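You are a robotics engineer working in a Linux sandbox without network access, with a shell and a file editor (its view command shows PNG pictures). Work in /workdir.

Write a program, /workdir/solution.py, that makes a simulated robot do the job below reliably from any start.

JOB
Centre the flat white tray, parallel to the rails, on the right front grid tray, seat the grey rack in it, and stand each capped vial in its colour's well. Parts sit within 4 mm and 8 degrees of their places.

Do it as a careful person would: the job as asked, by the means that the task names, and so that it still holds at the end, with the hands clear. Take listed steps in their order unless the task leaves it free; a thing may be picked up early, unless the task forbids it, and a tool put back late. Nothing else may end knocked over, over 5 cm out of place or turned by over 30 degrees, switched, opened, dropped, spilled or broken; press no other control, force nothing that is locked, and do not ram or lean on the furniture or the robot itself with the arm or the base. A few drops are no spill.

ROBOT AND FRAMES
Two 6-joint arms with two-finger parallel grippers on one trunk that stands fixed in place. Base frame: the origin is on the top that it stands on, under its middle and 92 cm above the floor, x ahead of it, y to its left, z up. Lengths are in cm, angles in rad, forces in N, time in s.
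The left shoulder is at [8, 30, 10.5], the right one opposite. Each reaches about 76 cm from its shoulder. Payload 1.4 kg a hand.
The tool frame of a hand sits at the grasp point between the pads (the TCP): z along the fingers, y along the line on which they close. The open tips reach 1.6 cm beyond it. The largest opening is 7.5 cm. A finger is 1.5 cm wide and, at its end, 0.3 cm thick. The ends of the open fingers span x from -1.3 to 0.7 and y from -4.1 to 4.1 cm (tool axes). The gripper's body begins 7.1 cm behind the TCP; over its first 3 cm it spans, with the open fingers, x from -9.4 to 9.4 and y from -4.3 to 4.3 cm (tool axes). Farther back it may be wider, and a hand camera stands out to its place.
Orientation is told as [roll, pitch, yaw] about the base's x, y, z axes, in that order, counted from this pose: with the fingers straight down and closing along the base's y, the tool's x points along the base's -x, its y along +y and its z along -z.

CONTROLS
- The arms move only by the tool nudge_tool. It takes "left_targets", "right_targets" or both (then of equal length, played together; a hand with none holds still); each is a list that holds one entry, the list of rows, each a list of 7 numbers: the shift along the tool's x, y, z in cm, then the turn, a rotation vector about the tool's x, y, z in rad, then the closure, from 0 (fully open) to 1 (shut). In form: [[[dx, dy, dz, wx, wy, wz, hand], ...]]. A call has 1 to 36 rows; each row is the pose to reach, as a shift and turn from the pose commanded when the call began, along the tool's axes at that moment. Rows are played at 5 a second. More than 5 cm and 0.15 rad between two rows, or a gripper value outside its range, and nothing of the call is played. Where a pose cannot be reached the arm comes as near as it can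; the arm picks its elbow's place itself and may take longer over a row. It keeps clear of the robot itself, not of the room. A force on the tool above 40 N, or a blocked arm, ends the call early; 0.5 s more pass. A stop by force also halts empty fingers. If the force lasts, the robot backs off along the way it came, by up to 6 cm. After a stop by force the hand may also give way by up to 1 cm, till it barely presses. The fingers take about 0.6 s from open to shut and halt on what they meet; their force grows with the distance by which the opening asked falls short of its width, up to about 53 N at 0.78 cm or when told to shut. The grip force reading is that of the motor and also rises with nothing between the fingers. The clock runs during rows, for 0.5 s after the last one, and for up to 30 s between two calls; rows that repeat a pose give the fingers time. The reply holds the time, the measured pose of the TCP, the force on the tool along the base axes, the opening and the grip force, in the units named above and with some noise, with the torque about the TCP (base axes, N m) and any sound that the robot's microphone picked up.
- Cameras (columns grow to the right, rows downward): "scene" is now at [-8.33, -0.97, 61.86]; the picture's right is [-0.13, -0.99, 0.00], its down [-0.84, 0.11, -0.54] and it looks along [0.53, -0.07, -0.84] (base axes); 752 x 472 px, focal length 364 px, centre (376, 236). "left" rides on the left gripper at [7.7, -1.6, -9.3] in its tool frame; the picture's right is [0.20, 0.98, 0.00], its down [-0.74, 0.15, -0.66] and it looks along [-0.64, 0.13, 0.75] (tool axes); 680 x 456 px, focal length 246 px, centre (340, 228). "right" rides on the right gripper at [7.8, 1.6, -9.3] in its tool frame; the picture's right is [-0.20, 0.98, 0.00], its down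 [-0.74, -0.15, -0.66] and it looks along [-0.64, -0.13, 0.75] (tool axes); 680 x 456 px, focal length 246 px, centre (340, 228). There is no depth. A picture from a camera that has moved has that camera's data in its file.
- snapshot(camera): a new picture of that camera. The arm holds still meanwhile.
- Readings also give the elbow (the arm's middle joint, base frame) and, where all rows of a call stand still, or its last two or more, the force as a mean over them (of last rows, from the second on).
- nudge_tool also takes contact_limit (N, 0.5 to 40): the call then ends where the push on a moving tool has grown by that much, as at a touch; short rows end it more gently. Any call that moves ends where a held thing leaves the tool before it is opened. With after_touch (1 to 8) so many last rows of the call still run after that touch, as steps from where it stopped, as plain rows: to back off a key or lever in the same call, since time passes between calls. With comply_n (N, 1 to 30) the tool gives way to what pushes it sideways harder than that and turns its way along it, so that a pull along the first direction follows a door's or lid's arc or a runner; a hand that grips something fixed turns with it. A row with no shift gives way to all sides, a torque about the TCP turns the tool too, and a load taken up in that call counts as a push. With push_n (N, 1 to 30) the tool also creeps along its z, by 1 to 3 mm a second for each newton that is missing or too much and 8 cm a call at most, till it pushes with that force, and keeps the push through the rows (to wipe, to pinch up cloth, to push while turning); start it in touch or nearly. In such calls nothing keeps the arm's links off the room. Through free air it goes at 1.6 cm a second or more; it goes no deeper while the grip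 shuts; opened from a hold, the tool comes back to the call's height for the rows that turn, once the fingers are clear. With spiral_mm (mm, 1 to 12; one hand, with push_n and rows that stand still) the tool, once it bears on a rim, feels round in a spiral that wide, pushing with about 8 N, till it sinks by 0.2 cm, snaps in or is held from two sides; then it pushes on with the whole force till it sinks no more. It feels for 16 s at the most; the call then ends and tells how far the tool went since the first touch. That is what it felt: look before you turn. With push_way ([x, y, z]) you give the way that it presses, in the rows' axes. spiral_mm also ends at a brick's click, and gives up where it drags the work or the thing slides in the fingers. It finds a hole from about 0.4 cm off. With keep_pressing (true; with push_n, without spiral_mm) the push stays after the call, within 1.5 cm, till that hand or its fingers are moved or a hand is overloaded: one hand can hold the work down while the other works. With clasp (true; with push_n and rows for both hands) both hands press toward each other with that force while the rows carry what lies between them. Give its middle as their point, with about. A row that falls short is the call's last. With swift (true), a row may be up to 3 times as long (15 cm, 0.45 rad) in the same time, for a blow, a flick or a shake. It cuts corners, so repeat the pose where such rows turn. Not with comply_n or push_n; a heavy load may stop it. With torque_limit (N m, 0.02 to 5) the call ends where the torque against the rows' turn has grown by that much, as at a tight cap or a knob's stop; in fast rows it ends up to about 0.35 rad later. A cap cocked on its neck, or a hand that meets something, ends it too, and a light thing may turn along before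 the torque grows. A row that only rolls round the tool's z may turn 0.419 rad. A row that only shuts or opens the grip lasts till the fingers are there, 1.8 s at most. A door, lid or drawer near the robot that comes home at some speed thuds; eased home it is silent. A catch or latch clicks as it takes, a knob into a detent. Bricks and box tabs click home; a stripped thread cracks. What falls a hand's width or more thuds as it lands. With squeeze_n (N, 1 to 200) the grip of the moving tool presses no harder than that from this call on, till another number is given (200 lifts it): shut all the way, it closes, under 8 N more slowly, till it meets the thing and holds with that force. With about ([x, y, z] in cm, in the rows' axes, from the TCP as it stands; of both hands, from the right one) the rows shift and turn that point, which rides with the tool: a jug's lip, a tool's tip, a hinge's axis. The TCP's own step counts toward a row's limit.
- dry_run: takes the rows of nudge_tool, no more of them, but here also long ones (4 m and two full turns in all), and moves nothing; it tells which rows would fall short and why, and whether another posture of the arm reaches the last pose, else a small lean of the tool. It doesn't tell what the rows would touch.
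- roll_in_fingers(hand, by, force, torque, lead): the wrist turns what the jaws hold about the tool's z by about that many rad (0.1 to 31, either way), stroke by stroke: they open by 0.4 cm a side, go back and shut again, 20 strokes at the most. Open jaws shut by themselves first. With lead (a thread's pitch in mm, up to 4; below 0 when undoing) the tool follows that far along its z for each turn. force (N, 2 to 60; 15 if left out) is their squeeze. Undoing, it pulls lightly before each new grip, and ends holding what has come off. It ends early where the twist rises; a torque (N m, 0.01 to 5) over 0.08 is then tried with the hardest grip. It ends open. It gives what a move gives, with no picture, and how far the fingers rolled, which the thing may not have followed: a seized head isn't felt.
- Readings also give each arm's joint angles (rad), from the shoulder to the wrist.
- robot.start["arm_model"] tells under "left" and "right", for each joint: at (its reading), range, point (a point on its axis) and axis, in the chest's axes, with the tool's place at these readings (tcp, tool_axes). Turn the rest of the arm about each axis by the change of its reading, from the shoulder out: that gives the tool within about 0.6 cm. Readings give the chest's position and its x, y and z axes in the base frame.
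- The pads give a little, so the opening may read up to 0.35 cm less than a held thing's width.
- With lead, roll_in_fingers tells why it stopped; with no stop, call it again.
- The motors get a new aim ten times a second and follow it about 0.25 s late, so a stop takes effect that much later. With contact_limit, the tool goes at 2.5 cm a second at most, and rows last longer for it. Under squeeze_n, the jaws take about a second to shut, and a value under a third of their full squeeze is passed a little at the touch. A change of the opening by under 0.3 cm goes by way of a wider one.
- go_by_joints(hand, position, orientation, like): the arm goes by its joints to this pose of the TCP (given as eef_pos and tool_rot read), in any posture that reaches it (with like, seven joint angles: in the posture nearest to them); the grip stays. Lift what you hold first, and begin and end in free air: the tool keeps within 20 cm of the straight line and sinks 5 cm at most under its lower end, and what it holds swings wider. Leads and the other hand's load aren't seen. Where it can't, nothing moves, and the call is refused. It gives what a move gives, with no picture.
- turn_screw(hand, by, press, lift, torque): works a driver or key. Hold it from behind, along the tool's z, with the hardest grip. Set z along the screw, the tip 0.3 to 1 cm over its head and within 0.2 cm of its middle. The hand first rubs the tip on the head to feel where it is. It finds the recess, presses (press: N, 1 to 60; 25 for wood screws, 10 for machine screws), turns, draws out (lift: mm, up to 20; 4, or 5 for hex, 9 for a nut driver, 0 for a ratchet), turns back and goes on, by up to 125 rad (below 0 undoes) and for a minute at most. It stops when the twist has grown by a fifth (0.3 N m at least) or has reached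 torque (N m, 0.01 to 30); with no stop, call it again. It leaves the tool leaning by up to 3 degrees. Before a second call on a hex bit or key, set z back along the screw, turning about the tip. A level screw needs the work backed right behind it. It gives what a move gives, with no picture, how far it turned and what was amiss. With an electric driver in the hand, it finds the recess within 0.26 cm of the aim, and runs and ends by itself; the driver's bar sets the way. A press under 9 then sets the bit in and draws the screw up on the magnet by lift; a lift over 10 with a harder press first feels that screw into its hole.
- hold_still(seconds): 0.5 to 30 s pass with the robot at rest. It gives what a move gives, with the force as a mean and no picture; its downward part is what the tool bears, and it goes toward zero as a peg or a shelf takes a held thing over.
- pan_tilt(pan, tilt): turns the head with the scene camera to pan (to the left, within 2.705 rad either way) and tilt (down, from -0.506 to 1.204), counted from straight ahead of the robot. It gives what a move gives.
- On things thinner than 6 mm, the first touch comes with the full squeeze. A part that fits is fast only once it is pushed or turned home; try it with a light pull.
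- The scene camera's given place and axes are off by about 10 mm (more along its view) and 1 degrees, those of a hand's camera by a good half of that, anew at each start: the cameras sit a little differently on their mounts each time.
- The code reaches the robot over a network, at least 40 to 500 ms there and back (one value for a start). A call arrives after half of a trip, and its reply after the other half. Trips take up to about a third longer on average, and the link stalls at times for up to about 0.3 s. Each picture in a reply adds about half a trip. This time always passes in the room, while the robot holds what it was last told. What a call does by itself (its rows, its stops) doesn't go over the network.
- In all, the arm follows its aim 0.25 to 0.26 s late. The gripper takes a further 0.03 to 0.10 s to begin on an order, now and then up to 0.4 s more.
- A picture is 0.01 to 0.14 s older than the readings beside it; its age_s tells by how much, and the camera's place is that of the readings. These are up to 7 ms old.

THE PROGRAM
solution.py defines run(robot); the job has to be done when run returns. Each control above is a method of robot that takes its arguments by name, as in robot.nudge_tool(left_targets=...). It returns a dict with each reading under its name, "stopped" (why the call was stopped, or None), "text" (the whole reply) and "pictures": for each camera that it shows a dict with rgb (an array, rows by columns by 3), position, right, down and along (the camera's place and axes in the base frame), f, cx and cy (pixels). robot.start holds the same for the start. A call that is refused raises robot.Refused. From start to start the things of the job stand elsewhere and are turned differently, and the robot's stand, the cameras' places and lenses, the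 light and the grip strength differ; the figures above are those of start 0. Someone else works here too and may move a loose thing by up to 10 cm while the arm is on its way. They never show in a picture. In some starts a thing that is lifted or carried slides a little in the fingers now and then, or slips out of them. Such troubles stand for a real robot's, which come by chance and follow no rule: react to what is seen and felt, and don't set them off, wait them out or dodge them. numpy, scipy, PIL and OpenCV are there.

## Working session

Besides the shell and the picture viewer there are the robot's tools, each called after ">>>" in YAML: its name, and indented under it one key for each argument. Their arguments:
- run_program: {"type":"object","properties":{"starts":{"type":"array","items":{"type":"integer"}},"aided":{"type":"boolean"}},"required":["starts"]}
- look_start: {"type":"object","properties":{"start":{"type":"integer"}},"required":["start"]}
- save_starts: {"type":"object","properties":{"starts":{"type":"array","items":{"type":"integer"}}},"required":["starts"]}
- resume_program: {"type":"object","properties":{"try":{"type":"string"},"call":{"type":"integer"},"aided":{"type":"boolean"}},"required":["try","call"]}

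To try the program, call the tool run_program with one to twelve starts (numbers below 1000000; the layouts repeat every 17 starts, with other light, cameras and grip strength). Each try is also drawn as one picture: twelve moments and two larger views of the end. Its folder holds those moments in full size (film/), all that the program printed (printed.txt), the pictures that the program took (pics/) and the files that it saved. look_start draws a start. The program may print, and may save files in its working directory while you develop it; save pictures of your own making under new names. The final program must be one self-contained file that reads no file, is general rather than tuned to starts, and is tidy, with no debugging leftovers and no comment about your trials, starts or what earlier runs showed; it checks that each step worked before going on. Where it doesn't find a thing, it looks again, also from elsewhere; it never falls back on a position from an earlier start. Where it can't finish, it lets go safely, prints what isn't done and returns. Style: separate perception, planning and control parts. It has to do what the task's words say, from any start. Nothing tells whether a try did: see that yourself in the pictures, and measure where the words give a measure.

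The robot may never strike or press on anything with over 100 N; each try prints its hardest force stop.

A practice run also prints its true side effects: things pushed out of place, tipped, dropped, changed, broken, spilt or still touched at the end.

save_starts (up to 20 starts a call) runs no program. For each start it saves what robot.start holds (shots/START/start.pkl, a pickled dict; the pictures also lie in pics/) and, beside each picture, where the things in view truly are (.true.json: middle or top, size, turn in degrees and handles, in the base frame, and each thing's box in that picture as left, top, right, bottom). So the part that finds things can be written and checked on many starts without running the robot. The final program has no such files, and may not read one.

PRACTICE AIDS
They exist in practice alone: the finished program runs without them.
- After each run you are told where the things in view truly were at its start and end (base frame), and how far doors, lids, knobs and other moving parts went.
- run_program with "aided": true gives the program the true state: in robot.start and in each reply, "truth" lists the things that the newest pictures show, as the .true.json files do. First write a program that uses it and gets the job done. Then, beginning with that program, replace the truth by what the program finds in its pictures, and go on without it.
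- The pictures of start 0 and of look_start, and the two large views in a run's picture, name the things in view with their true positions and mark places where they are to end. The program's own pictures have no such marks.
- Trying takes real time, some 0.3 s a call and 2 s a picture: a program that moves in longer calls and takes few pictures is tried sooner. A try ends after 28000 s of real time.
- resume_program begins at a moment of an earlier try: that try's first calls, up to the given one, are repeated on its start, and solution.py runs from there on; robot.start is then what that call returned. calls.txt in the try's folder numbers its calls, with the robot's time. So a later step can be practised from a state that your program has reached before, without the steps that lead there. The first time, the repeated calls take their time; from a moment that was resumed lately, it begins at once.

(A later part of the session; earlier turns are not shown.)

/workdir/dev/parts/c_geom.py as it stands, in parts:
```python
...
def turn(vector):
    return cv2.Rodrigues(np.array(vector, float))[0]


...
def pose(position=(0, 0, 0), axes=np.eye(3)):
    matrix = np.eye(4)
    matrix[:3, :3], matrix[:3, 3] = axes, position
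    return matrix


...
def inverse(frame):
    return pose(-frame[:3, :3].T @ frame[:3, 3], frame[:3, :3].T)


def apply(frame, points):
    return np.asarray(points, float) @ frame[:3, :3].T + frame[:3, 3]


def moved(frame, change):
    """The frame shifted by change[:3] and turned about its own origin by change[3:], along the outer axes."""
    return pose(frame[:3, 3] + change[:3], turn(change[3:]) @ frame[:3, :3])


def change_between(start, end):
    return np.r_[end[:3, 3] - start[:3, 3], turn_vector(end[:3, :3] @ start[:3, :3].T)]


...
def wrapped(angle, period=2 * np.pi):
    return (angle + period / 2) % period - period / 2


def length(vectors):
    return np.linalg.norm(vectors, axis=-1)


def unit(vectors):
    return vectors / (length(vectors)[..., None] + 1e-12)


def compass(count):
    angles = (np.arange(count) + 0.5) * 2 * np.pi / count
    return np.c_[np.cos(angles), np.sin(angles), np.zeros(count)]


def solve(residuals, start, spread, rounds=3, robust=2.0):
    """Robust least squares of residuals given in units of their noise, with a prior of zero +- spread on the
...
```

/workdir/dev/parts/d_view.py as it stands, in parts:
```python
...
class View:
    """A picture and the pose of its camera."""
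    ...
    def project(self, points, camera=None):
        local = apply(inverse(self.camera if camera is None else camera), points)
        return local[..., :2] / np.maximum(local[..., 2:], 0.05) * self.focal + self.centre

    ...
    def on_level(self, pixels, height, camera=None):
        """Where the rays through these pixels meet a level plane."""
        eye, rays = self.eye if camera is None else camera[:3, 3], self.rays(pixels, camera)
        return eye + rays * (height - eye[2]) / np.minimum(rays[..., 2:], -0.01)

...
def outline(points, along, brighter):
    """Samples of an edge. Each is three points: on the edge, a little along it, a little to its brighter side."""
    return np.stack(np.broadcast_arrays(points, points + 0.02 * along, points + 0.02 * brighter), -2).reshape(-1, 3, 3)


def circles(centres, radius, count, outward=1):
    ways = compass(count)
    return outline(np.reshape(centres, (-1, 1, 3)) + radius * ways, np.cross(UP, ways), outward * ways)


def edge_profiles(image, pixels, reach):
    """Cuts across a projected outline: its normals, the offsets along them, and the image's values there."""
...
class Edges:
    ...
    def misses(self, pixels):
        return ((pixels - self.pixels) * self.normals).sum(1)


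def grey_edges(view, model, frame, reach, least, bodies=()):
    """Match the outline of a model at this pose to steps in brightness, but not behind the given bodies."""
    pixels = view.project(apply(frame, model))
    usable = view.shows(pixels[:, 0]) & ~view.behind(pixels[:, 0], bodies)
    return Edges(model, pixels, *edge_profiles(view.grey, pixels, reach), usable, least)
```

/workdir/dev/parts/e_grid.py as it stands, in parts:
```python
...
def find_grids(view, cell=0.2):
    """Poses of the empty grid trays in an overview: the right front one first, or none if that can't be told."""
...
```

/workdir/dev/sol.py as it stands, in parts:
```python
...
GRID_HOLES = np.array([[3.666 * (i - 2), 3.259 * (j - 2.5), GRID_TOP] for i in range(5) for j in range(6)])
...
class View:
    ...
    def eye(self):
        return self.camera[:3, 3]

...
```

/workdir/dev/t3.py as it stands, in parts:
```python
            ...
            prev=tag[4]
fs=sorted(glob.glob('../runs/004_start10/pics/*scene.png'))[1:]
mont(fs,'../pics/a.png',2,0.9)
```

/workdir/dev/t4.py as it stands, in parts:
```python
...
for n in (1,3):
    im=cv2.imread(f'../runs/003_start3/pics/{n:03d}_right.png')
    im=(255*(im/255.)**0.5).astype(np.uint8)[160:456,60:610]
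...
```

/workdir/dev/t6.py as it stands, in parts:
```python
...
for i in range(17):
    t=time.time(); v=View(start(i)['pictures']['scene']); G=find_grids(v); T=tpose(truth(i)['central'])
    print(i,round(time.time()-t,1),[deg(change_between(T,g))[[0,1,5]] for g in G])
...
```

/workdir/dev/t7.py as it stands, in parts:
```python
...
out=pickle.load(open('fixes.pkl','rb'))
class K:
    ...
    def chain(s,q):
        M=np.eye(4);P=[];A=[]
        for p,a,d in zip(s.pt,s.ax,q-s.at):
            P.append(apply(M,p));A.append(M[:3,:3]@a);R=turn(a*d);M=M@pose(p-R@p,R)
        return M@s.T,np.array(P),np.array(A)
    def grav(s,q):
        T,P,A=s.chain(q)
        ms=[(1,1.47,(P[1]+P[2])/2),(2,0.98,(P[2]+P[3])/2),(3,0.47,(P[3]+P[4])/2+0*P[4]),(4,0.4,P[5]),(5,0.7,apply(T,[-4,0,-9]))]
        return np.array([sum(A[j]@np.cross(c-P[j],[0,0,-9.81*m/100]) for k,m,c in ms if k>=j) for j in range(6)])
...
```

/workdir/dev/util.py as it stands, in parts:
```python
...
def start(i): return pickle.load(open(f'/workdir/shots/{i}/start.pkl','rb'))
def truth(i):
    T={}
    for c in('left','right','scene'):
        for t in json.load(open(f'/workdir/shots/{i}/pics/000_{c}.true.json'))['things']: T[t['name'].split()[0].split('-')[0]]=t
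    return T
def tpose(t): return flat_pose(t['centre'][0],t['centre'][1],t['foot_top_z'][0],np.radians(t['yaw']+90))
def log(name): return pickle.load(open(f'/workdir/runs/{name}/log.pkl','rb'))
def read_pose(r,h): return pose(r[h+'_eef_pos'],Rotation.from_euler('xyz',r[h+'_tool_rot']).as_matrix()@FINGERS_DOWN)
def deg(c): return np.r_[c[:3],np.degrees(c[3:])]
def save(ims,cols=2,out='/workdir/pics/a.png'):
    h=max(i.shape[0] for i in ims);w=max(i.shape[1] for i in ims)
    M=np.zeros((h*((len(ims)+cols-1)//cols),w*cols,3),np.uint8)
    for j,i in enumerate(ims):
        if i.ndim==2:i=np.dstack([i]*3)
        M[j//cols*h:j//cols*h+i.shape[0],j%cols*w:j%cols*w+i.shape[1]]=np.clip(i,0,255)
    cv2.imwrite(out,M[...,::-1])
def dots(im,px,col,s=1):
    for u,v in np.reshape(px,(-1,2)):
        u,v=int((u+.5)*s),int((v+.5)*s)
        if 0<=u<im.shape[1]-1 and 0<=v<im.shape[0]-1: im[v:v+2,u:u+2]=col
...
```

```bash
cd /workdir/dev; cat > t8.py <<'E'
from t7 import *
for st,F0 in out.items():
    for h in('right','left'):
        k=K(start(st),h);F=[f for f in F0 if f['h']==h]
        M=[inverse(k.chain(f['q'])[0])@f['read'] for f in F]
        M0=moved(M[0],np.median([change_between(M[0],m) for m in M],0))
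        for f in F:
            f['g']=k.grav(f['q']); f['sd']=np.sqrt(np.diag(np.linalg.inv(f['I']))); f['T']=f['read']@inverse(M0); f['N']=inverse(k.chain(f['q'])[0])@f['T']
            d=f['qc']-f['q']; f['lag']=np.sign(d)*np.maximum(abs(d)-[.005,.017,.015,.013,.01,.011],0)*f['pic']['age_s']*10
        F=[f for f in F if f['sd'][:3].max()<0.25]
        if h=='right' and st!=9: print(np.array([np.r_[f['T'][:3,3],f['q'],deg(change_between(f['T'],f['cam']@inverse(M0)))] for f in F])[:18])
        for name,mask in (('off+base',[1,0,1,0]),('off+base+flex',[1,1,1,0]),('all',[1,1,1,1])):
            def res(x,raw=False):
                o=[]
                for f in F:
                    dq=x[6:12]*mask[0]+x[12:18]*f['g']*mask[1]+x[24:30]*f['lag']
                    T=pose(x[18:21]*mask[2],turn(x[21:24]*mask[3]))@k.chain(f['q']+dq)[0]@f['N']
                    o.append(deg(change_between(T,f['cam']@inverse(moved(M0,x[:6])))))
                o=np.array(o); o[:,:2]=wrapped(o[:,:2],np.array([3.666,3.259]))
                return o if raw else np.r_[(o/[.1,.1,.1,.3,.3,.3]).ravel(),x/SC]
            SC=np.r_[.6,.6,.6,.012,.012,.012,[.04]*6,[.01]*6,1,1,1,.02,.02,.02,[.3]*6]
            s=least_squares(res,np.zeros(30),loss="soft_l1",x_scale=SC,max_nfev=15);s=least_squares(res,s.x,loss="cauchy",f_scale=2,x_scale=SC,max_nfev=15); r=res(s.x,True)
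            print(st,h,len(F),name,np.median(abs(r),0)*1.48)
        print('   mount',deg(s.x[:6]),'\n   off',np.degrees(s.x[6:12]),'flex',np.degrees(s.x[12:18]),'\n   base',deg(s.x[18:24]),'lag',s.x[24:],'outl',(abs(r[:,:3]).max(1)>.6).sum())
E
python3 t8.py
```

```text
[[ 20.48   0.52  12.86   1.1    0.33   1.41   1.31   1.59   0.33   0.5   -1.55  -0.98  -3.48  -0.42  -4.75]
 [ 42.89   1.29  13.83   0.69   0.72   0.8    1.25   1.54  -0.09   0.44  -1.13  -0.88  -2.12   2.39  -5.14]
 [ 18.06   4.7   14.14   1.21   0.35   1.3    1.36   1.75   1.04   0.72  -1.65  -1.06  -3.64  -0.93  -4.63]
 [ 34.27  -4.89  16.95   0.74   0.41   1.13   1.39   1.51  -0.35   0.13  -1.26  -0.46  -2.61   1.96  -5.09]
 [ 35.33 -16.32  13.71   0.5    0.23   1.5    1.36   1.46  -0.94  -0.21  -1.36  -0.51  -1.72   2.4   -4.77]
 [ 25.21  -3.03  13.93   0.98   0.37   1.32   1.4    1.54  -0.3    0.18  -1.41  -0.5   -2.83   0.18  -4.22]
 [ 19.88  -6.84  18.1    1.02  -0.02   1.59   1.43   1.78   0.91   0.52   1.52  -0.79  -3.06  -0.29  -4.94]
 [ 21.91  -2.05  16.26   1.05   0.01   1.66   1.11   1.57   0.03   0.39   1.23  -0.78  -2.39   1.59  -4.43]
 [ 30.76  -6.66  18.26   0.77   0.14   1.43   1.21   1.7    0.36   0.33  -1.28  -0.69  -2.06   1.14  -4.79]
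 [ 25.84   6.81  15.89   1.08   0.46   1.13   1.24   1.61   0.13   0.33  -1.29  -0.95  -3.02   0.88  -4.76]
 [ 21.53   7.62  16.12   1.23   0.47   1.07   1.39   1.91   0.95   0.81  -1.64  -1.13  -2.73  -0.89  -4.42]
 [ 42.15 -15.24  16.96   0.38   0.38   1.18   1.3    1.5   -0.25   0.17  -1.03  -0.6   -1.19   2.89  -5.23]
 [ 34.56  -2.41  15.56   0.77   0.4    1.21   1.24   1.63   0.23   0.32  -1.1   -0.78  -2.42   1.59  -4.56]
 [ 41.95   1.04  13.1    0.72   0.7    0.85   1.23   1.61   0.1    0.38  -1.01  -0.91  -2.14   1.9   -4.86]
 [ 32.53  -1.54  15.57   0.84   0.48   1.08   1.38   1.51  -0.37   0.13  -1.21  -0.61  -2.86   1.56  -4.82]
 [ 32.75  -9.04  16.89   0.68   0.23   1.37   1.35   1.45  -0.57  -0.08  -1.3   -0.5   -2.24   2.22  -4.94]
 [ 25.17   6.33  13.     1.09   0.52   1.14   1.36   1.82   1.11   0.84  -1.67  -0.9   -3.19  -0.44  -4.61]
 [ 32.48  -0.6   16.27   0.84   0.43   1.14   1.33   1.47  -0.41   0.14  -1.25  -0.63  -2.89   2.08  -5.02]]
10 right 26 off+base [0.1  0.13 0.11 0.24 0.18 0.19]
10 right 26 off+base+flex [0.1  0.14 0.13 0.23 0.14 0.19]
10 right 26 all [0.07 0.15 0.05 0.17 0.12 0.2 ]
   mount [-0.26  0.08  0.17  0.27 -0.73  0.76] 
   off [-0.17  0.84  2.73  0.33  0.56  4.27] flex [ 0.    0.06  0.01  0.45 -0.17  0.  ] 
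   base [ 1.08 -0.92  0.63  0.12 -1.41  0.45] lag [-0.14 -0.2   0.15 -0.04 -0.39 -0.07] outl 0
10 left 14 off+base [0.02 0.06 0.13 0.13 0.21 0.11]
10 left 14 off+base+flex [0.01 0.06 0.12 0.12 0.18 0.12]
10 left 14 all [0.03 0.05 0.04 0.06 0.11 0.18]
   mount [ 0.3   0.09 -0.25  0.13 -0.09 -0.24] 
   off [ 0.    0.04 -0.    0.25 -0.11  1.22] flex [ 0.    0.06  0.03  0.13  0.03 -0.  ] 
   base [ 0.12  0.28 -0.39  0.15 -0.91 -0.05] lag [ 0.01 -0.05  0.03 -0.08 -0.29 -0.04] outl 0
[[ 25.08   3.93  17.69   1.08   0.39   1.13   1.41   1.82   0.89  -2.66   0.86   0.2    7.64  -1.97  -3.99]
 [ 35.23 -31.78  14.8    0.06   0.07   1.65   1.41   1.52  -1.48  -1.98  -0.51   0.31   2.24  -6.13  -4.91]
 [ 33.99 -12.45  15.97   0.58   0.3    1.33   1.41   1.52  -0.39  -2.42   2.29   0.03   5.43  -4.37  -4.43]
 [ 19.23 -13.26  17.28   0.89  -0.13   1.73   1.43   1.55  -0.05  -3.34   2.88  -0.11   6.72  -2.46  -4.7 ]
 [ 19.7   -6.13  15.31   1.02   0.02   1.68   1.34   1.71   0.83   1.34   3.8   -0.01   7.17  -2.78  -4.54]
 [ 23.48  -5.68  14.5    0.91   0.2    1.51   1.37   1.63   0.5   -2.61   3.52  -0.22   6.47  -3.41  -5.24]
 [ 37.05 -14.59  16.89   0.49   0.32   1.26   1.4    1.54  -0.34  -2.23   2.04   0.17   5.14  -4.86  -5.19]
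 [ 32.03 -20.59  18.56   0.34  -0.12   1.69   1.23   1.5   -0.23  -1.91   2.2    0.8    5.24  -5.44  -3.79]
 [ 39.69 -32.52  14.13  -0.02   0.27   1.45   1.33   1.46  -0.96  -1.95   0.28   0.35   2.09  -6.29  -5.16]
 [ 25.51 -17.76  18.     0.56  -0.17   1.74   1.35   1.47  -0.45  -2.61   2.23   0.39   5.95  -3.88  -4.36]
 [ 24.39 -16.93  17.07   0.6   -0.12   1.74   1.38   1.57   0.08  -2.05   3.01   0.18   6.06  -4.73  -4.64]
 [ 22.63 -10.51  17.23   0.89  -0.15   1.77   1.27   1.74   0.52  -2.55   3.57   0.4    7.5   -3.    -3.99]
 [ 43.63  -1.95  15.6    0.67   0.7    0.75   1.36   1.78   0.53  -0.66   0.5    3.79  10.08  -8.29  -4.04]
 [ 20.8    0.69  12.63   0.85   0.31   1.53   1.36   1.28   1.37  -0.91   2.76  -0.64   3.07  -2.83  -5.27]
 [ 31.29   3.97  17.8    0.94   0.51   0.96   1.37   1.71   0.66  -2.31   0.38   0.49   7.59  -2.33  -4.6 ]
 [ 42.2  -24.01  13.14   0.23   0.48   1.2    1.42   1.58  -0.55  -1.86   1.3    0.06   3.39  -6.25  -5.54]
 [ 29.69  -1.13  13.36   0.8    0.44   1.25   1.41   1.61   0.98  -1.05   3.55   0.22   6.15  -4.14  -4.67]
 [ 28.65 -14.78  15.53   0.62   0.12   1.57   1.39   1.58  -0.12  -2.53   2.7   -0.04   5.55  -4.54  -5.4 ]]
2 right 30 off+base [0.11 0.11 0.22 0.22 0.16 0.19]
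2 right 30 off+base+flex [0.11 0.11 0.23 0.24 0.15 0.19]
2 right 30 all [0.08 0.09 0.02 0.15 0.11 0.16]
   mount [ 0.47  1.36  0.13 -0.6  -0.23  0.26] 
   off [-0.64  0.38  0.05 -6.53 -1.9   4.77] flex [-0.    0.03 -0.04 -0.02  0.01 -0.  ] 
   base [ 0.78 -3.94 -0.35 -0.67 -1.25  0.19] lag [-0.14 -0.07 -0.05 -0.24 -0.34 -0.18] outl 2
2 left 13 off+base [0.07 0.06 0.14 0.15 0.14 0.15]
2 left 13 off+base+flex [0.09 0.07 0.15 0.12 0.16 0.16]
2 left 13 all [0.07 0.06 0.07 0.12 0.16 0.21]
   mount [-0.07  0.29  0.24 -0.03 -0.29  0.32] 
   off [ 0.18  0.48 -0.28 -0.56  1.34 -1.51] flex [-0.    0.04  0.12  0.33  0.15  0.  ] 
   base [ 0.03 -0.21 -0.14  0.26 -1.1  -0.09] lag [-0.06 -0.1  -0.05 -0.26 -0.2  -0.15] outl 0
9 right 30 off+base [0.07 0.07 0.09 0.25 0.22 0.23]
9 right 30 off+base+flex [0.06 0.08 0.1  0.25 0.13 0.24]
9 right 30 all [0.05 0.07 0.05 0.13 0.12 0.2 ]
   mount [ 0.12  0.6  -0.52 -0.06  0.41  0.04] 
   off [ 0.65  0.8  -0.46 -0.76  2.59  0.6 ] flex [-0.    0.06  0.2   0.43  0.03  0.  ] 
   base [-0.05  0.15  0.23  0.09 -1.64  0.15] lag [-0.55 -0.27 -0.35 -0.4  -0.52 -0.4 ] outl 0
9 left 14 off+base [0.03 0.04 0.09 0.12 0.11 0.13]
9 left 14 off+base+flex [0.02 0.04 0.13 0.11 0.13 0.12]
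9 left 14 all [0.03 0.04 0.05 0.13 0.13 0.11]
   mount [ 0.01 -0.    0.2   0.13 -0.09  0.26] 
   off [ 0.43  0.07 -0.82 -2.27 -0.11 -2.55] flex [-0.    0.02 -0.09  0.12  0.3  -0.  ] 
   base [-1.14 -0.28 -0.55  0.3  -0.24  0.47] lag [-0.25 -0.05 -0.36 -0.39 -0.41 -0.39] outl 0
```

```bash
cd /workdir/dev; cat > t9.py <<'E'
from util import *
from scipy.optimize import least_squares
def seg(a,b,side,n):
    a,b=np.array(a,float),np.array(b,float); t=np.linspace(0,1,n+2)[1:-1,None]
    return outline(a+t*(b-a),unit(b-a),np.array(side,float))
def model(g,w):
    xt,xk,zk,xb,t0,t1,z1,t2,z2,xn,gap=g; o=[]
    for s in(-1,1):
        y=lambda t:s*(w/2+t+gap)
        x=lambda z:0.7+(xn-0.7)*(1.6-z)/7
        o+=[seg((x(1.6),y(t0),1.6),(x(z1),y(t1),z1),(0,s,0),10),seg((x(z1),y(t1),z1),(x(z2),y(t2),z2),(0,s,0),20),
            seg((xk,y(0),zk),(xb,y(0),-3.5),(-1,0,1),25),seg((xt,y(0),1.6),(xk,y(0),zk),(-1,0,1),5),seg((.7,y(0),1.6),(.7,y(t0),1.6),(0,0,1),3)]
    return np.concatenate(o)
cams=[]
for name,st in(('004_start10',10),('004_start2',2),('004_start9',9),('003_start3',3)):
    L=log(name)
    for h in('right','left'):
        P=[r['pictures'][h] for t,r in L if t==('snap',h)]
        if not P: continue
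        M0=inverse(read_pose(L[0][1],h))@View(L[0][1]['pictures'][h]).camera
        vs=[]
        if st==3: vs=[(View(P[1]),3.78),(View(P[2]),0.0)]; P=P[3:]
        v=View(P[0]); v.grey=np.mean([View(p).grey for p in P],0); vs.append((v,7.5))
        cams.append([st,h,M0,vs])
g=np.array([0.6,-0.1,1.1,-5,0.15,0.65,-1.0,2.2,-5.5,0.7,0])
X=[]
for st,h,M0,vs in cams:
    v,w=vs[-1];m=model(g,w);best=[]
    for d in itertools.product(np.arange(-1.8,1.9,.2),repeat=3):
        px=v.project(m,moved(M0,np.r_[d,0,0,0])); n,o,pr=edge_profiles(v.grey,px,2.5); best.append((np.mean(np.tanh((pr[:,-1]-pr[:,0])/30)),d))
    X.append(np.r_[max(best)[1],0,0,0]);print(st,h,max(best)[0],X[-1][:3])
X=np.r_[g,np.ravel(X)]
for reach in(10,7,5,3,3,2):
    E=[]
    for i,(st,h,M0,vs) in enumerate(cams):
        for v,w in vs:
            v.camera=moved(M0,X[11+6*i:17+6*i]); E.append((i,M0,v,w,grey_edges(v,model(X[:11],w),np.eye(4),reach,8)))
    def res(X): return np.concatenate([e.misses(v.project(model(X[:11],w)[e.found,0],moved(M0,X[11+6*i:17+6*i])))/.5 for i,M0,v,w,e in E]+[X[11:]/np.tile([.6,.6,.6,.01,.01,.01],len(cams))])
    s=least_squares(res,X,loss='cauchy',f_scale=reach/2,x_scale='jac');X=s.x;print(X[:11],np.median(abs(s.fun))*.5)
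ims=[]
for i,M0,v,w,e in E:
    print(cams[i][:2],deg(X[11+6*i:17+6*i]),len(e.points));v.camera=moved(M0,X[11+6*i:17+6*i])
    im=np.dstack([v.grey]*3);dots(im,v.project(model(X[:11],w)[:,0]),(255,0,0));ims.append(im[130:430,100:600])
save(ims,3);print(np.round(X[:11],3).tolist())
E
python3 t9.py
```

```text
10 right 0.9635487 [-0.6 -0.4  0.6]
10 left 0.88995665 [ 0.2  0.2 -0.2]
2 right 0.91598296 [0.2 1.4 0.2]
2 left 0.920064 [-0.6  0.2  0.6]
9 right 0.9234884 [ 0.2  0.8 -0.6]
9 left 0.87529045 [-0.4 -0.   0.6]
3 right 0.8268845 [-1.2  0.4  0.8]
[ 0.27 -1.17  1.51 -4.57  0.17  0.63 -1.29  1.58 -3.29  0.9   0.06] 0.318333995747911
[-10.79  -1.17   1.35  -4.54   0.17   0.61  -1.25   2.46  -5.48   0.91   0.06] 0.2361196600197943
[ 8.63 -1.61  0.64 -4.46  0.17  0.61 -1.18  2.28 -5.48  0.95  0.05] 0.27607296641922385
[15.69 -1.2   1.06 -4.27  0.23  0.54 -1.49  0.42 -1.15  1.37  0.1 ] 0.19800049534530662
[15.01 -1.06  1.3  -4.32  0.22  0.54 -1.36  0.77 -1.75  1.3   0.08] 0.1400465203948555
[45.54 -0.85  1.52 -4.29  0.23  0.53 -1.43  2.49 -5.04  1.37  0.08] 0.16272576606782943
[10, 'right'] [-0.21 -0.47  0.58 -0.45 -0.69 -0.09] 115
[10, 'left'] [ 0.4   0.52 -0.19  1.07  0.15  0.54] 117
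[2, 'right'] [ 0.65  0.93 -0.18 -2.5  -0.14 -0.87] 111
[2, 'left'] [-0.23  0.43  0.37  0.86  0.03  0.67] 114
[9, 'right'] [ 0.43  0.32 -0.85 -1.82  0.28 -0.88] 112
[9, 'left'] [-0.03  0.23  0.27  1.25  0.03  0.99] 118
[3, 'right'] [-0.99  0.19  0.52 -1.88  0.34 -0.54] 103
[3, 'right'] [-0.99  0.19  0.52 -1.88  0.34 -0.54] 58
[3, 'right'] [-0.99  0.19  0.52 -1.88  0.34 -0.54] 116
[45.539, -0.852, 1.522, -4.287, 0.235, 0.527, -1.426, 2.492, -5.04, 1.373, 0.077]
```

View /workdir/pics/a.png

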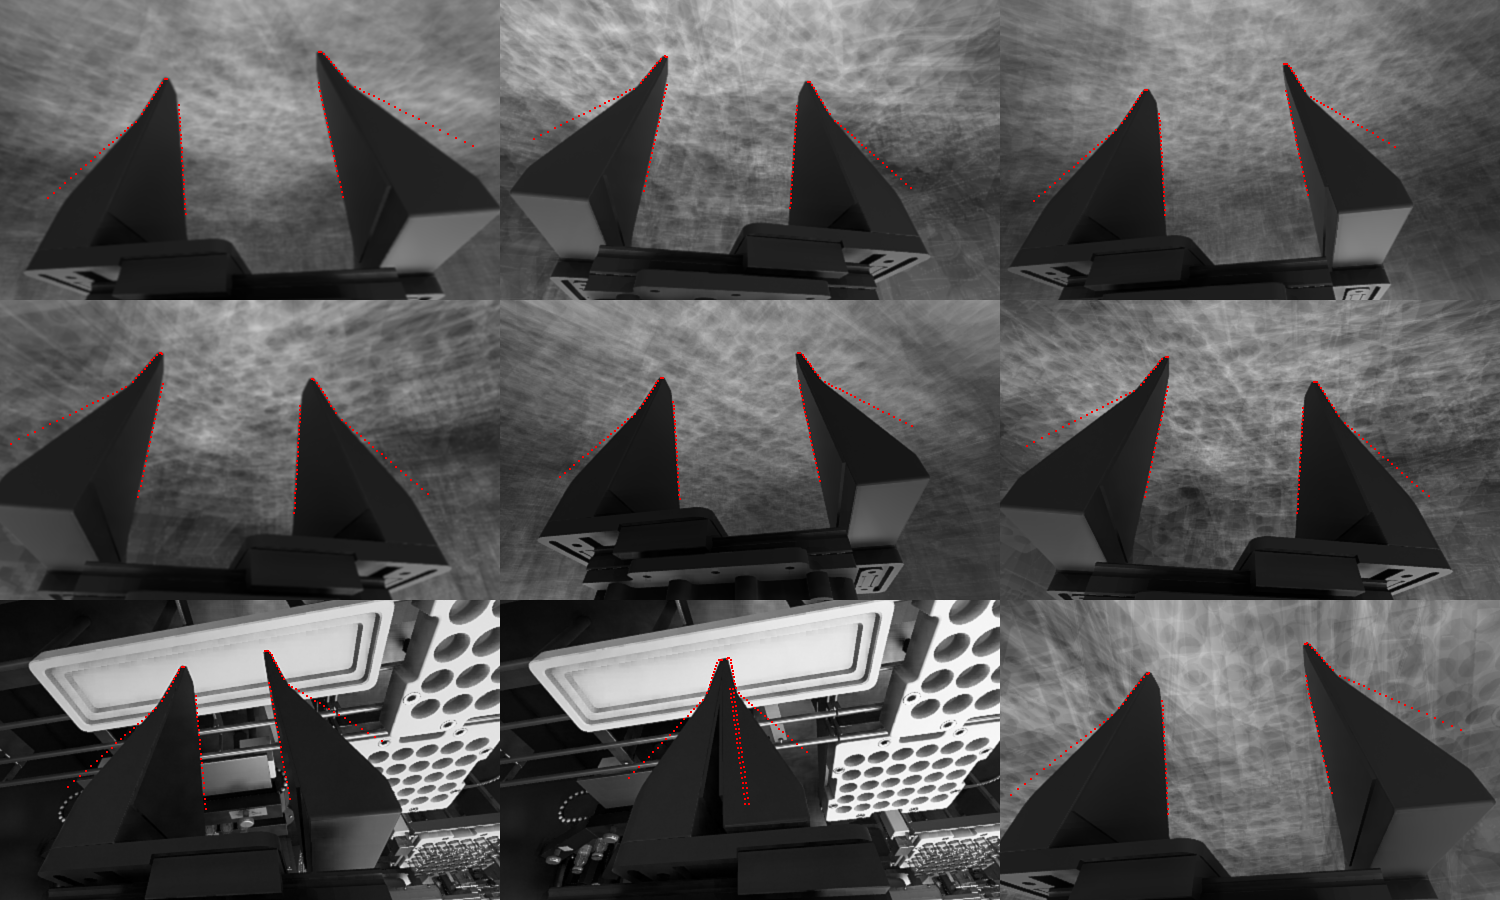

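```bash
cd /workdir/dev; python3 - <<'E'
s=open('t9.py').read()
s=s.replace("g=np.array([0.6,-0.1,1.1,-5,0.15,0.65,-1.0,2.2,-5.5,0.7,0])","g=np.array([0.6,-0.4,1.6,-4.4,0.2,0.6,-1.2,2.1,-5.4,0.7,0]);GS=np.array([.001,.3,.3,1,.1,.2,.3,.3,.001,.3,.05])")
s=s.replace("+[X[11:]/","+[(X[:11]-g)/GS,X[11:]/").replace("(View(P[1]),3.78),(View(P[2]),0.0)","(View(P[1]),3.78),").replace("(10,7,5,3,3,2)","(14,14,10,7,5,3,3,2,2)")
s=s.replace("seg((xt,y(0),1.6)","seg((.7,y(0),1.6)")
s=s.replace("im=np.dstack([v.grey]*3);dots(im,v.project(model(X[:11],w)[:,0]),(255,0,0));ims.append(im[130:430,100:600])","im=cv2.resize(np.dstack([v.grey]*3),None,fx=2,fy=2);dots(im,v.project(model(X[:11],w)[:,0]),(255,0,0),2);ims.append(im[320:660,300:1080])").replace("save(ims,3)","save(ims[:4],2)")
open('t9.py','w').write(s)
E
python3 t9.py
```

```text
10 right 0.9766613 [-0.6 -0.4  0.6]
10 left 0.8901851 [ 0.2  0.2 -0.2]
2 right 0.9098872 [0.2 1.4 0.2]
2 left 0.9515026 [-0.6  0.2  0.6]
9 right 0.9309078 [-0.   0.8 -0.4]
9 left 0.9304266 [-0.4 -0.   0.4]
3 right 0.8662828 [-1.2  0.6  0.8]
[ 0.6  -0.56  1.87 -4.49  0.2   0.69 -1.14  2.39 -5.4   0.78  0.08] 0.22863274227807628
[ 0.6  -0.56  1.78 -4.39  0.23  0.69 -1.14  2.39 -5.4   0.79  0.09] 0.26047033667417785
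[ 0.6  -0.57  1.76 -4.38  0.23  0.67 -1.24  2.27 -5.4   0.91  0.1 ] 0.2192158683127441
[ 0.6  -0.58  1.75 -4.35  0.24  0.66 -1.3   2.17 -5.4   1.    0.11] 0.19829326413550033
[ 0.6  -0.58  1.74 -4.35  0.24  0.65 -1.33  2.14 -5.4   1.03  0.12] 0.19437671870746825
[ 0.6  -0.59  1.73 -4.35  0.24  0.66 -1.33  2.16 -5.4   1.02  0.12] 0.16598034103635578
[ 0.6  -0.6   1.73 -4.35  0.24  0.65 -1.33  2.14 -5.4   1.03  0.12] 0.16690257031004452
[ 0.6  -0.61  1.72 -4.36  0.24  0.65 -1.34  2.14 -5.4   1.03  0.12] 0.14744831333720254
[ 0.6  -0.6   1.72 -4.36  0.24  0.65 -1.34  2.15 -5.4   1.03  0.12] 0.1451863787888127
[10, 'right'] [-0.15 -0.28  0.44  0.22 -0.61  0.25] 126
[10, 'left'] [ 0.47  0.29 -0.31  0.43  0.16 -0.  ] 126
[2, 'right'] [ 0.65  1.4  -0.21 -1.09 -0.12  0.24] 126
[2, 'left'] [-0.16  0.16  0.24  0.04  0.03  0.02] 126
[9, 'right'] [ 0.46  0.76 -0.94 -0.56  0.29  0.12] 126
[9, 'left'] [ 0.04 -0.    0.15  0.52  0.06  0.47] 126
[3, 'right'] [-0.89  0.43  0.45 -0.71  0.07 -0.32] 107
[3, 'right'] [-0.89  0.43  0.45 -0.71  0.07 -0.32] 126
[0.6, -0.605, 1.721, -4.355, 0.239, 0.653, -1.338, 2.146, -5.4, 1.031, 0.119]
```

View /workdir/pics/a.png

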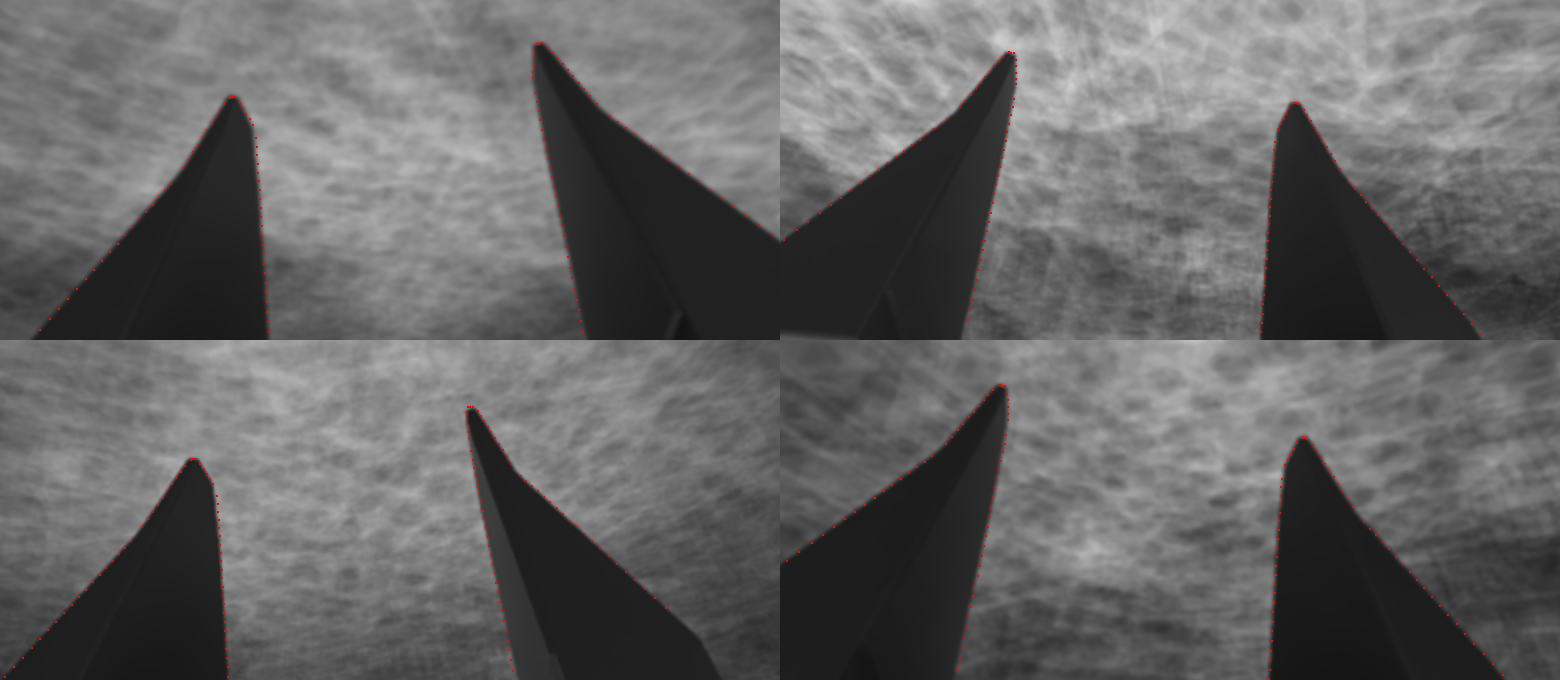

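```bash
cd /workdir/dev; python3 - <<'E'
s=open('t9.py').read()
a=s.index('def model');b=s.index('cams=[]')
s=s[:a]+'''def model(g,w):
    xt,xk,zk,xb,t0,t1,z1,t2,z2,xn,gap=g; o=[]
    for s in(-1,1):
        y=lambda t:s*(w/2+t+gap*w/7.5)
        x=lambda z:0.72+(xn-0.72)*(1.6-z)/7
        o+=[seg((x(1.6),y(t0),1.6),(x(z1),y(t1),z1),(0,s,0),10),seg((x(z1),y(t1),z1),(x(z2),y(t2),z2),(0,s,0),20),seg((.72,y(0),1.6),(.72,y(t0),1.6),(0,0,1),3)]
        if w>1: o+=[seg((xk,y(0),zk),(xb,y(0),-3.5),(-1,0,1),25),seg((.72,y(0),1.6),(-.6,y(0),1.6),(0,0,1),5)]
    return np.concatenate(o)
'''+s[b:]
s=s.replace("[0.6,-0.4,1.6,-4.4,0.2,0.6,-1.2,2.1,-5.4,0.7,0]);GS=np.array([.001,.3,.3,1,.1,.2,.3,.3,.001,.3,.05])","[0.6,-1.7,0,-4.4,0.2,0.6,-1.2,2.1,-5.4,0.9,0]);GS=np.array([.001,1,.001,1,.1,.2,.3,.3,.001,.3,float(sys.argv[1])])")
s=s.replace("(View(P[1]),3.78),","(View(P[1]),3.80),(View(P[2]),0.0)")
open('t9.py','w').write(s)
E
python3 t9.py 0.2 | tail -11;  python3 t9.py 0.001 | tail -11
```

```text
[ 0.6  -1.79  0.   -4.19  0.23  0.65 -1.34  2.16 -5.4   1.07  0.06] 0.1872692963417511
[10, 'right'] [-0.2  -0.23  0.59  0.38 -0.81  0.53] 125
[10, 'left'] [ 0.42  0.22 -0.14  0.26 -0.08 -0.34] 126
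[2, 'right'] [ 0.53  1.51 -0.01 -0.79 -0.32  0.9 ] 123
[2, 'left'] [-0.22  0.12  0.39 -0.11 -0.12 -0.22] 125
[9, 'right'] [ 0.38  0.87 -0.73 -0.26  0.03  0.65] 126
[9, 'left'] [-0.02 -0.07  0.31  0.32 -0.16  0.1 ] 126
[3, 'right'] [-1.01  0.36  0.51 -1.05  0.41 -0.2 ] 102
[3, 'right'] [-1.01  0.36  0.51 -1.05  0.41 -0.2 ] 56
[3, 'right'] [-1.01  0.36  0.51 -1.05  0.41 -0.2 ] 116
[0.6, -1.787, 0.0, -4.185, 0.233, 0.647, -1.337, 2.156, -5.4, 1.07, 0.062]
[ 0.6  -1.77  0.   -4.16  0.23  0.63 -1.29  2.15 -5.4   1.07  0.  ] 0.1846688479062933
[10, 'right'] [-0.32 -0.24  0.76  0.41 -0.81  0.61] 125
[10, 'left'] [ 0.29  0.24  0.03  0.24 -0.03 -0.36] 125
[2, 'right'] [ 0.4   1.47  0.16 -0.8  -0.32  0.95] 122
[2, 'left'] [-0.34  0.13  0.56 -0.12 -0.12 -0.28] 125
[9, 'right'] [ 0.26  0.84 -0.55 -0.27  0.04  0.71] 125
[9, 'left'] [-0.14 -0.05  0.48  0.32 -0.15  0.07] 125
[3, 'right'] [-1.1   0.33  0.69 -1.08  0.31 -0.2 ] 101
[3, 'right'] [-1.1   0.33  0.69 -1.08  0.31 -0.2 ] 55
[3, 'right'] [-1.1   0.33  0.69 -1.08  0.31 -0.2 ] 116
[0.6, -1.765, 0.0, -4.16, 0.227, 0.633, -1.294, 2.155, -5.4, 1.074, 0.0]
```

```bash
cd /workdir/dev; cat > t10.py <<'E'
from util import *
ims=[]
for n,(u,v) in ((11,(270,100)),(15,(240,60)),(30,(500,140)),(25,(460,316)),(1,(160,200)),(28,(190,40))):
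    im=cv2.imread(f'../runs/003_start3/pics/{n:03d}_right.png')[::-1,::-1,::-1][v:v+140,u:u+180]
    ims.append(cv2.resize(im,None,fx=3,fy=3,interpolation=cv2.INTER_CUBIC))
for n,(u,v) in ((36,(100,260)),(36,(250,170)),(30,(270,310))):
    im=cv2.imread(f'../runs/003_start3/pics/{n:03d}_right.png')[::-1,::-1,::-1][v:v+140,u:u+180]
    ims.append(cv2.resize(im,None,fx=3,fy=3,interpolation=cv2.INTER_CUBIC))
save(ims,3)
E
python3 t10.py
```

```text
(no output)
```

View /workdir/pics/a.png

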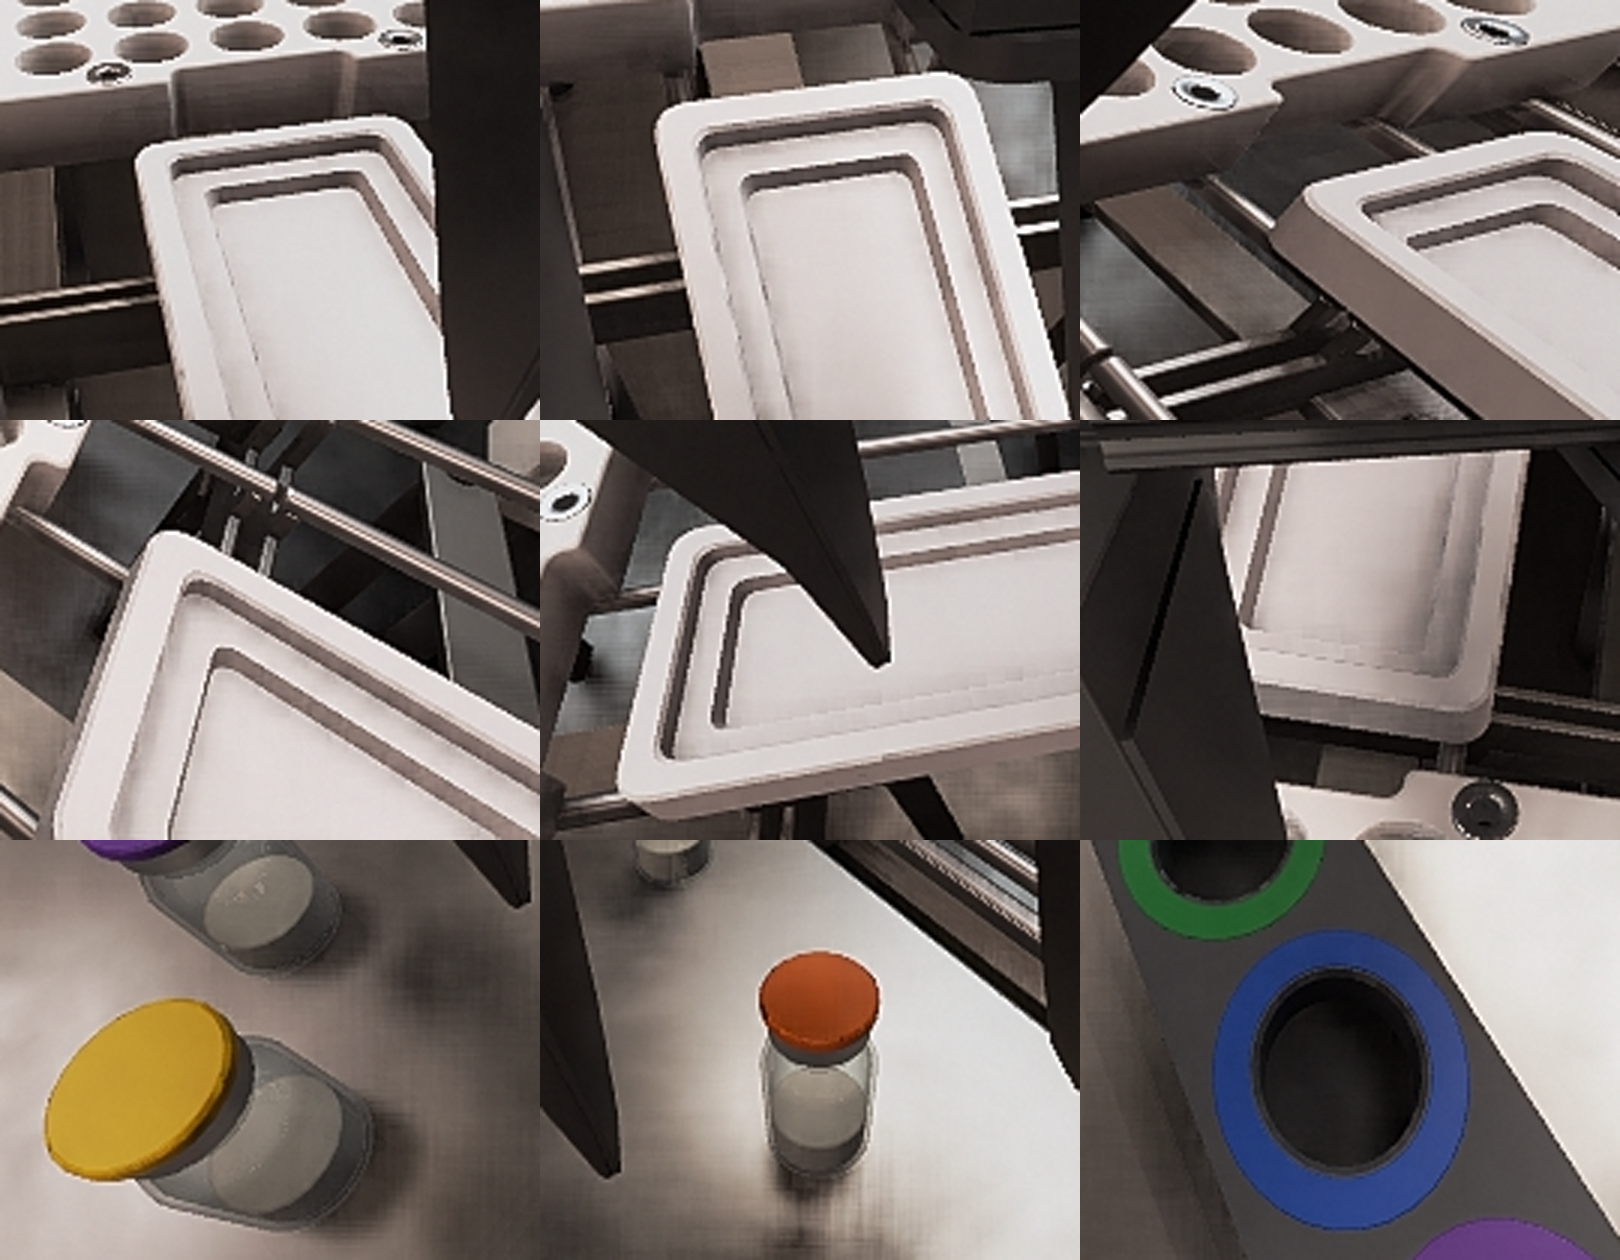

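>>> save_starts:
  starts: [17,18,19,20,21,22,23,24,25,26,27,28,29,30,31,32,33]

```text
shots/17: start.pkl, pics/000_scene.true.json, pics/000_right.true.json, pics/000_left.true.json
shots/18: start.pkl, pics/000_scene.true.json, pics/000_right.true.json, pics/000_left.true.json
shots/19: start.pkl, pics/000_scene.true.json, pics/000_right.true.json, pics/000_left.true.json
shots/20: start.pkl, pics/000_scene.true.json, pics/000_right.true.json, pics/000_left.true.json
shots/21: start.pkl, pics/000_scene.true.json, pics/000_right.true.json, pics/000_left.true.json
shots/22: start.pkl, pics/000_scene.true.json, pics/000_right.true.json, pics/000_left.true.json
shots/23: start.pkl, pics/000_scene.true.json, pics/000_right.true.json, pics/000_left.true.json
shots/24: start.pkl, pics/000_scene.true.json, pics/000_right.true.json, pics/000_left.true.json
shots/25: start.pkl, pics/000_scene.true.json, pics/000_right.true.json, pics/000_left.true.json
shots/26: start.pkl, pics/000_scene.true.json, pics/000_right.true.json, pics/000_left.true.json
shots/27: start.pkl, pics/000_scene.true.json, pics/000_right.true.json, pics/000_left.true.json
shots/28: start.pkl, pics/000_scene.true.json, pics/000_right.true.json, pics/000_left.true.json
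shots/29: start.pkl, pics/000_scene.true.json, pics/000_right.true.json, pics/000_left.true.json
shots/30: start.pkl, pics/000_scene.true.json, pics/000_right.true.json, pics/000_left.true.json
shots/31: start.pkl, pics/000_scene.true.json, pics/000_right.true.json, pics/000_left.true.json
shots/32: start.pkl, pics/000_scene.true.json, pics/000_right.true.json, pics/000_left.true.json
shots/33: start.pkl, pics/000_scene.true.json, pics/000_right.true.json, pics/000_left.true.json
```

```bash
cd /workdir/dev; cat > t11.py <<'E'
from util import *
def hsv(rgb):
    g=rgb.mean(2); m=(g>70)&(rgb.max(2)<245); gain=np.median(rgb[m]/g[m][:,None],0)
    return cv2.cvtColor((rgb/gain).astype(np.float32),cv2.COLOR_RGB2HSV),gain
C=['red','orange','yellow','green','blue','purple'];S={c:[] for c in C};RR={c:[] for c in C};ims=[]
for i in range(34):
    T=truth(i); v=View(start(i)['pictures']['scene']); G=find_grids(v); g=tpose(T['central'])
    if i>16: print([T[k]['centre']==truth(i-17)[k]['centre'] for k in('central','flat','grey','red')],end=' ')
    v.camera=g@inverse(G[0])@v.camera; c0=v.camera; grids=[g,g@pose((0,22.2,0))]
    holes=np.concatenate([apply(x,GRID_HOLES) for x in grids]); ch=np.zeros(6)
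    cam=lambda x: moved(g,x)@inverse(g)@c0
    for reach in(4,3,2,1.5):
        v.camera=cam(ch); e=grey_edges(v,circles(holes,1.44,12),np.eye(4),reach,10); ch,_=solve(lambda x:e.misses(v.project(e.points,cam(x)))/.5,ch,np.r_[2,2,2,.02,.02,.02])
    v.camera=cam(ch); H,gain=hsv(v.rgb)
    m=((H[...,1]>0.3)&(H[...,1]*H[...,2]>35)).astype(np.uint8); n,lab,st,ce=cv2.connectedComponentsWithStats(m); err=[]
    for k,c in enumerate(C):
        if c in T:
            P=np.r_[T[c]['centre'][:2],5.15]; j=length(ce[1:]-v.project(P)).argmin()+1; d=v.on_level(ce[j],5.15)-P
            if length(d)<2.5: err.append(d[:2]); S[c].append(np.median(np.c_[wrapped(H[lab==j][:,0]-150,360)+150,H[lab==j][:,1:]],0))
    err=np.array(err); print(i,gain,deg(ch)[2:],err.mean(0),err.std(0))
    for k,c in enumerate(C):
        px=v.project(apply(tpose(T['grey']),[0,(2.5-k)*4.5,2.4]+1.8*compass(20))+np.r_[err.mean(0),0]); h=H[px[:,1].round().astype(int),px[:,0].round().astype(int)]; h=h[h[:,1]*h[:,2]>20]
        if len(h)>8: RR[c].append(np.median(np.c_[wrapped(h[:,0]-150,360)+150,h[:,1:]],0))
for D in S,RR:
    for c in C: print(c,len(D[c]),np.percentile(D[c],[0,50,100],axis=0).T.ravel())
E
python3 t11.py
```

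```text
0 [0.97 0.99 1.05] [-1.57  0.61 -0.13  0.17] [-0.32  0.01] [0.07 0.03]
1 [1.07 1.   0.93] [ 0.08  0.35 -0.19  0.3 ] [-0.3   0.01] [0.08 0.04]
2 [1.02 1.   0.98] [ 1.49 -1.25 -0.89 -0.57] [-0.28 -0.01] [0.08 0.03]
3 [1.08 0.99 0.92] [-1.02 -0.1   0.17 -0.19] [-0.39 -0.01] [0.14 0.03]
4 [0.97 1.   1.03] [-2.69  0.25  0.43  0.28] [-0.28 -0.01] [0.03 0.04]
5 [1.   0.99 1.  ] [ 0.01  0.06 -1.03  0.24] [-0.32  0.03] [0.04 0.05]
6 [1.01 0.99 1.  ] [-0.83  1.1  -0.12  0.82] [-0.34  0.03] [0.09 0.04]
7 [0.93 1.   1.07] [1.14 0.38 0.16 0.45] [-0.35 -0.01] [0.04 0.04]
8 [0.99 0.99 1.02] [-1.33 -0.13  1.03  0.45] [-0.39  0.02] [0.14 0.03]
9 [1.02 0.99 1.  ] [ 1.25  1.05 -0.88  0.82] [-0.33  0.  ] [0.09 0.02]
10 [1.05 1.   0.95] [-0.28 -1.82 -0.07 -0.82] [-0.43 -0.06] [0.06 0.01]
11 [1.03 1.   0.98] [-1.33  0.15 -0.27 -0.18] [-0.36  0.03] [0.08 0.07]
12 [1.09 0.99 0.92] [-0.76 -0.72  0.7  -0.47] [-0.35 -0.  ] [0.16 0.03]
13 [0.99 0.99 1.01] [ 0.79  0.28 -0.02  0.1 ] [-0.26  0.04] [0.08 0.04]
14 [1.01 1.   0.99] [ 0.74  0.51 -0.44  0.66] [-0.4   0.02] [0.13 0.05]
15 [1.01 1.   0.99] [ 2.94  1.78 -0.55  0.77] [-0.35  0.02] [0.05 0.02]
16 [1.07 0.98 0.95] [ 1.53  0.97 -0.1   0.81] [-0.38 -0.03] [0.04 0.03]
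[True, True, True, True] 17 [0.96 1.01 1.03] [-0.8  -0.14  0.41  0.39] [-0.36  0.01] [0.05 0.03]
[True, True, True, True] 18 [1.03 1.   0.97] [ 0.4  -0.38 -0.58 -0.23] [-0.36  0.03] [0.12 0.03]
[True, True, True, True] 19 [1.03 1.   0.96] [ 1.55 -0.58 -0.15 -0.39] [-0.32 -0.01] [0.12 0.03]
[True, True, True, True] 20 [1.05 0.99 0.96] [ 0.09 -0.31  0.19 -0.09] [-0.34 -0.04] [0.13 0.03]
[True, True, True, True] 21 [1.01 1.   1.  ] [ 0.79  0.51 -0.34 -0.13] [-0.32 -0.02] [0.03 0.04]
[True, True, True, True] 22 [0.96 1.   1.04] [ 2.13 -0.15 -1.03  0.21] [-0.45 -0.02] [0.02 0.03]
[True, True, True, True] Traceback (most recent call last):
  File "/workdir/dev/t11.py", line 9, in <module>
    v.camera=g@inverse(G[0])@v.camera; c0=v.camera; grids=[g,g@pose((0,22.2,0))]
                       ~^^^
IndexError: list index out of range
```

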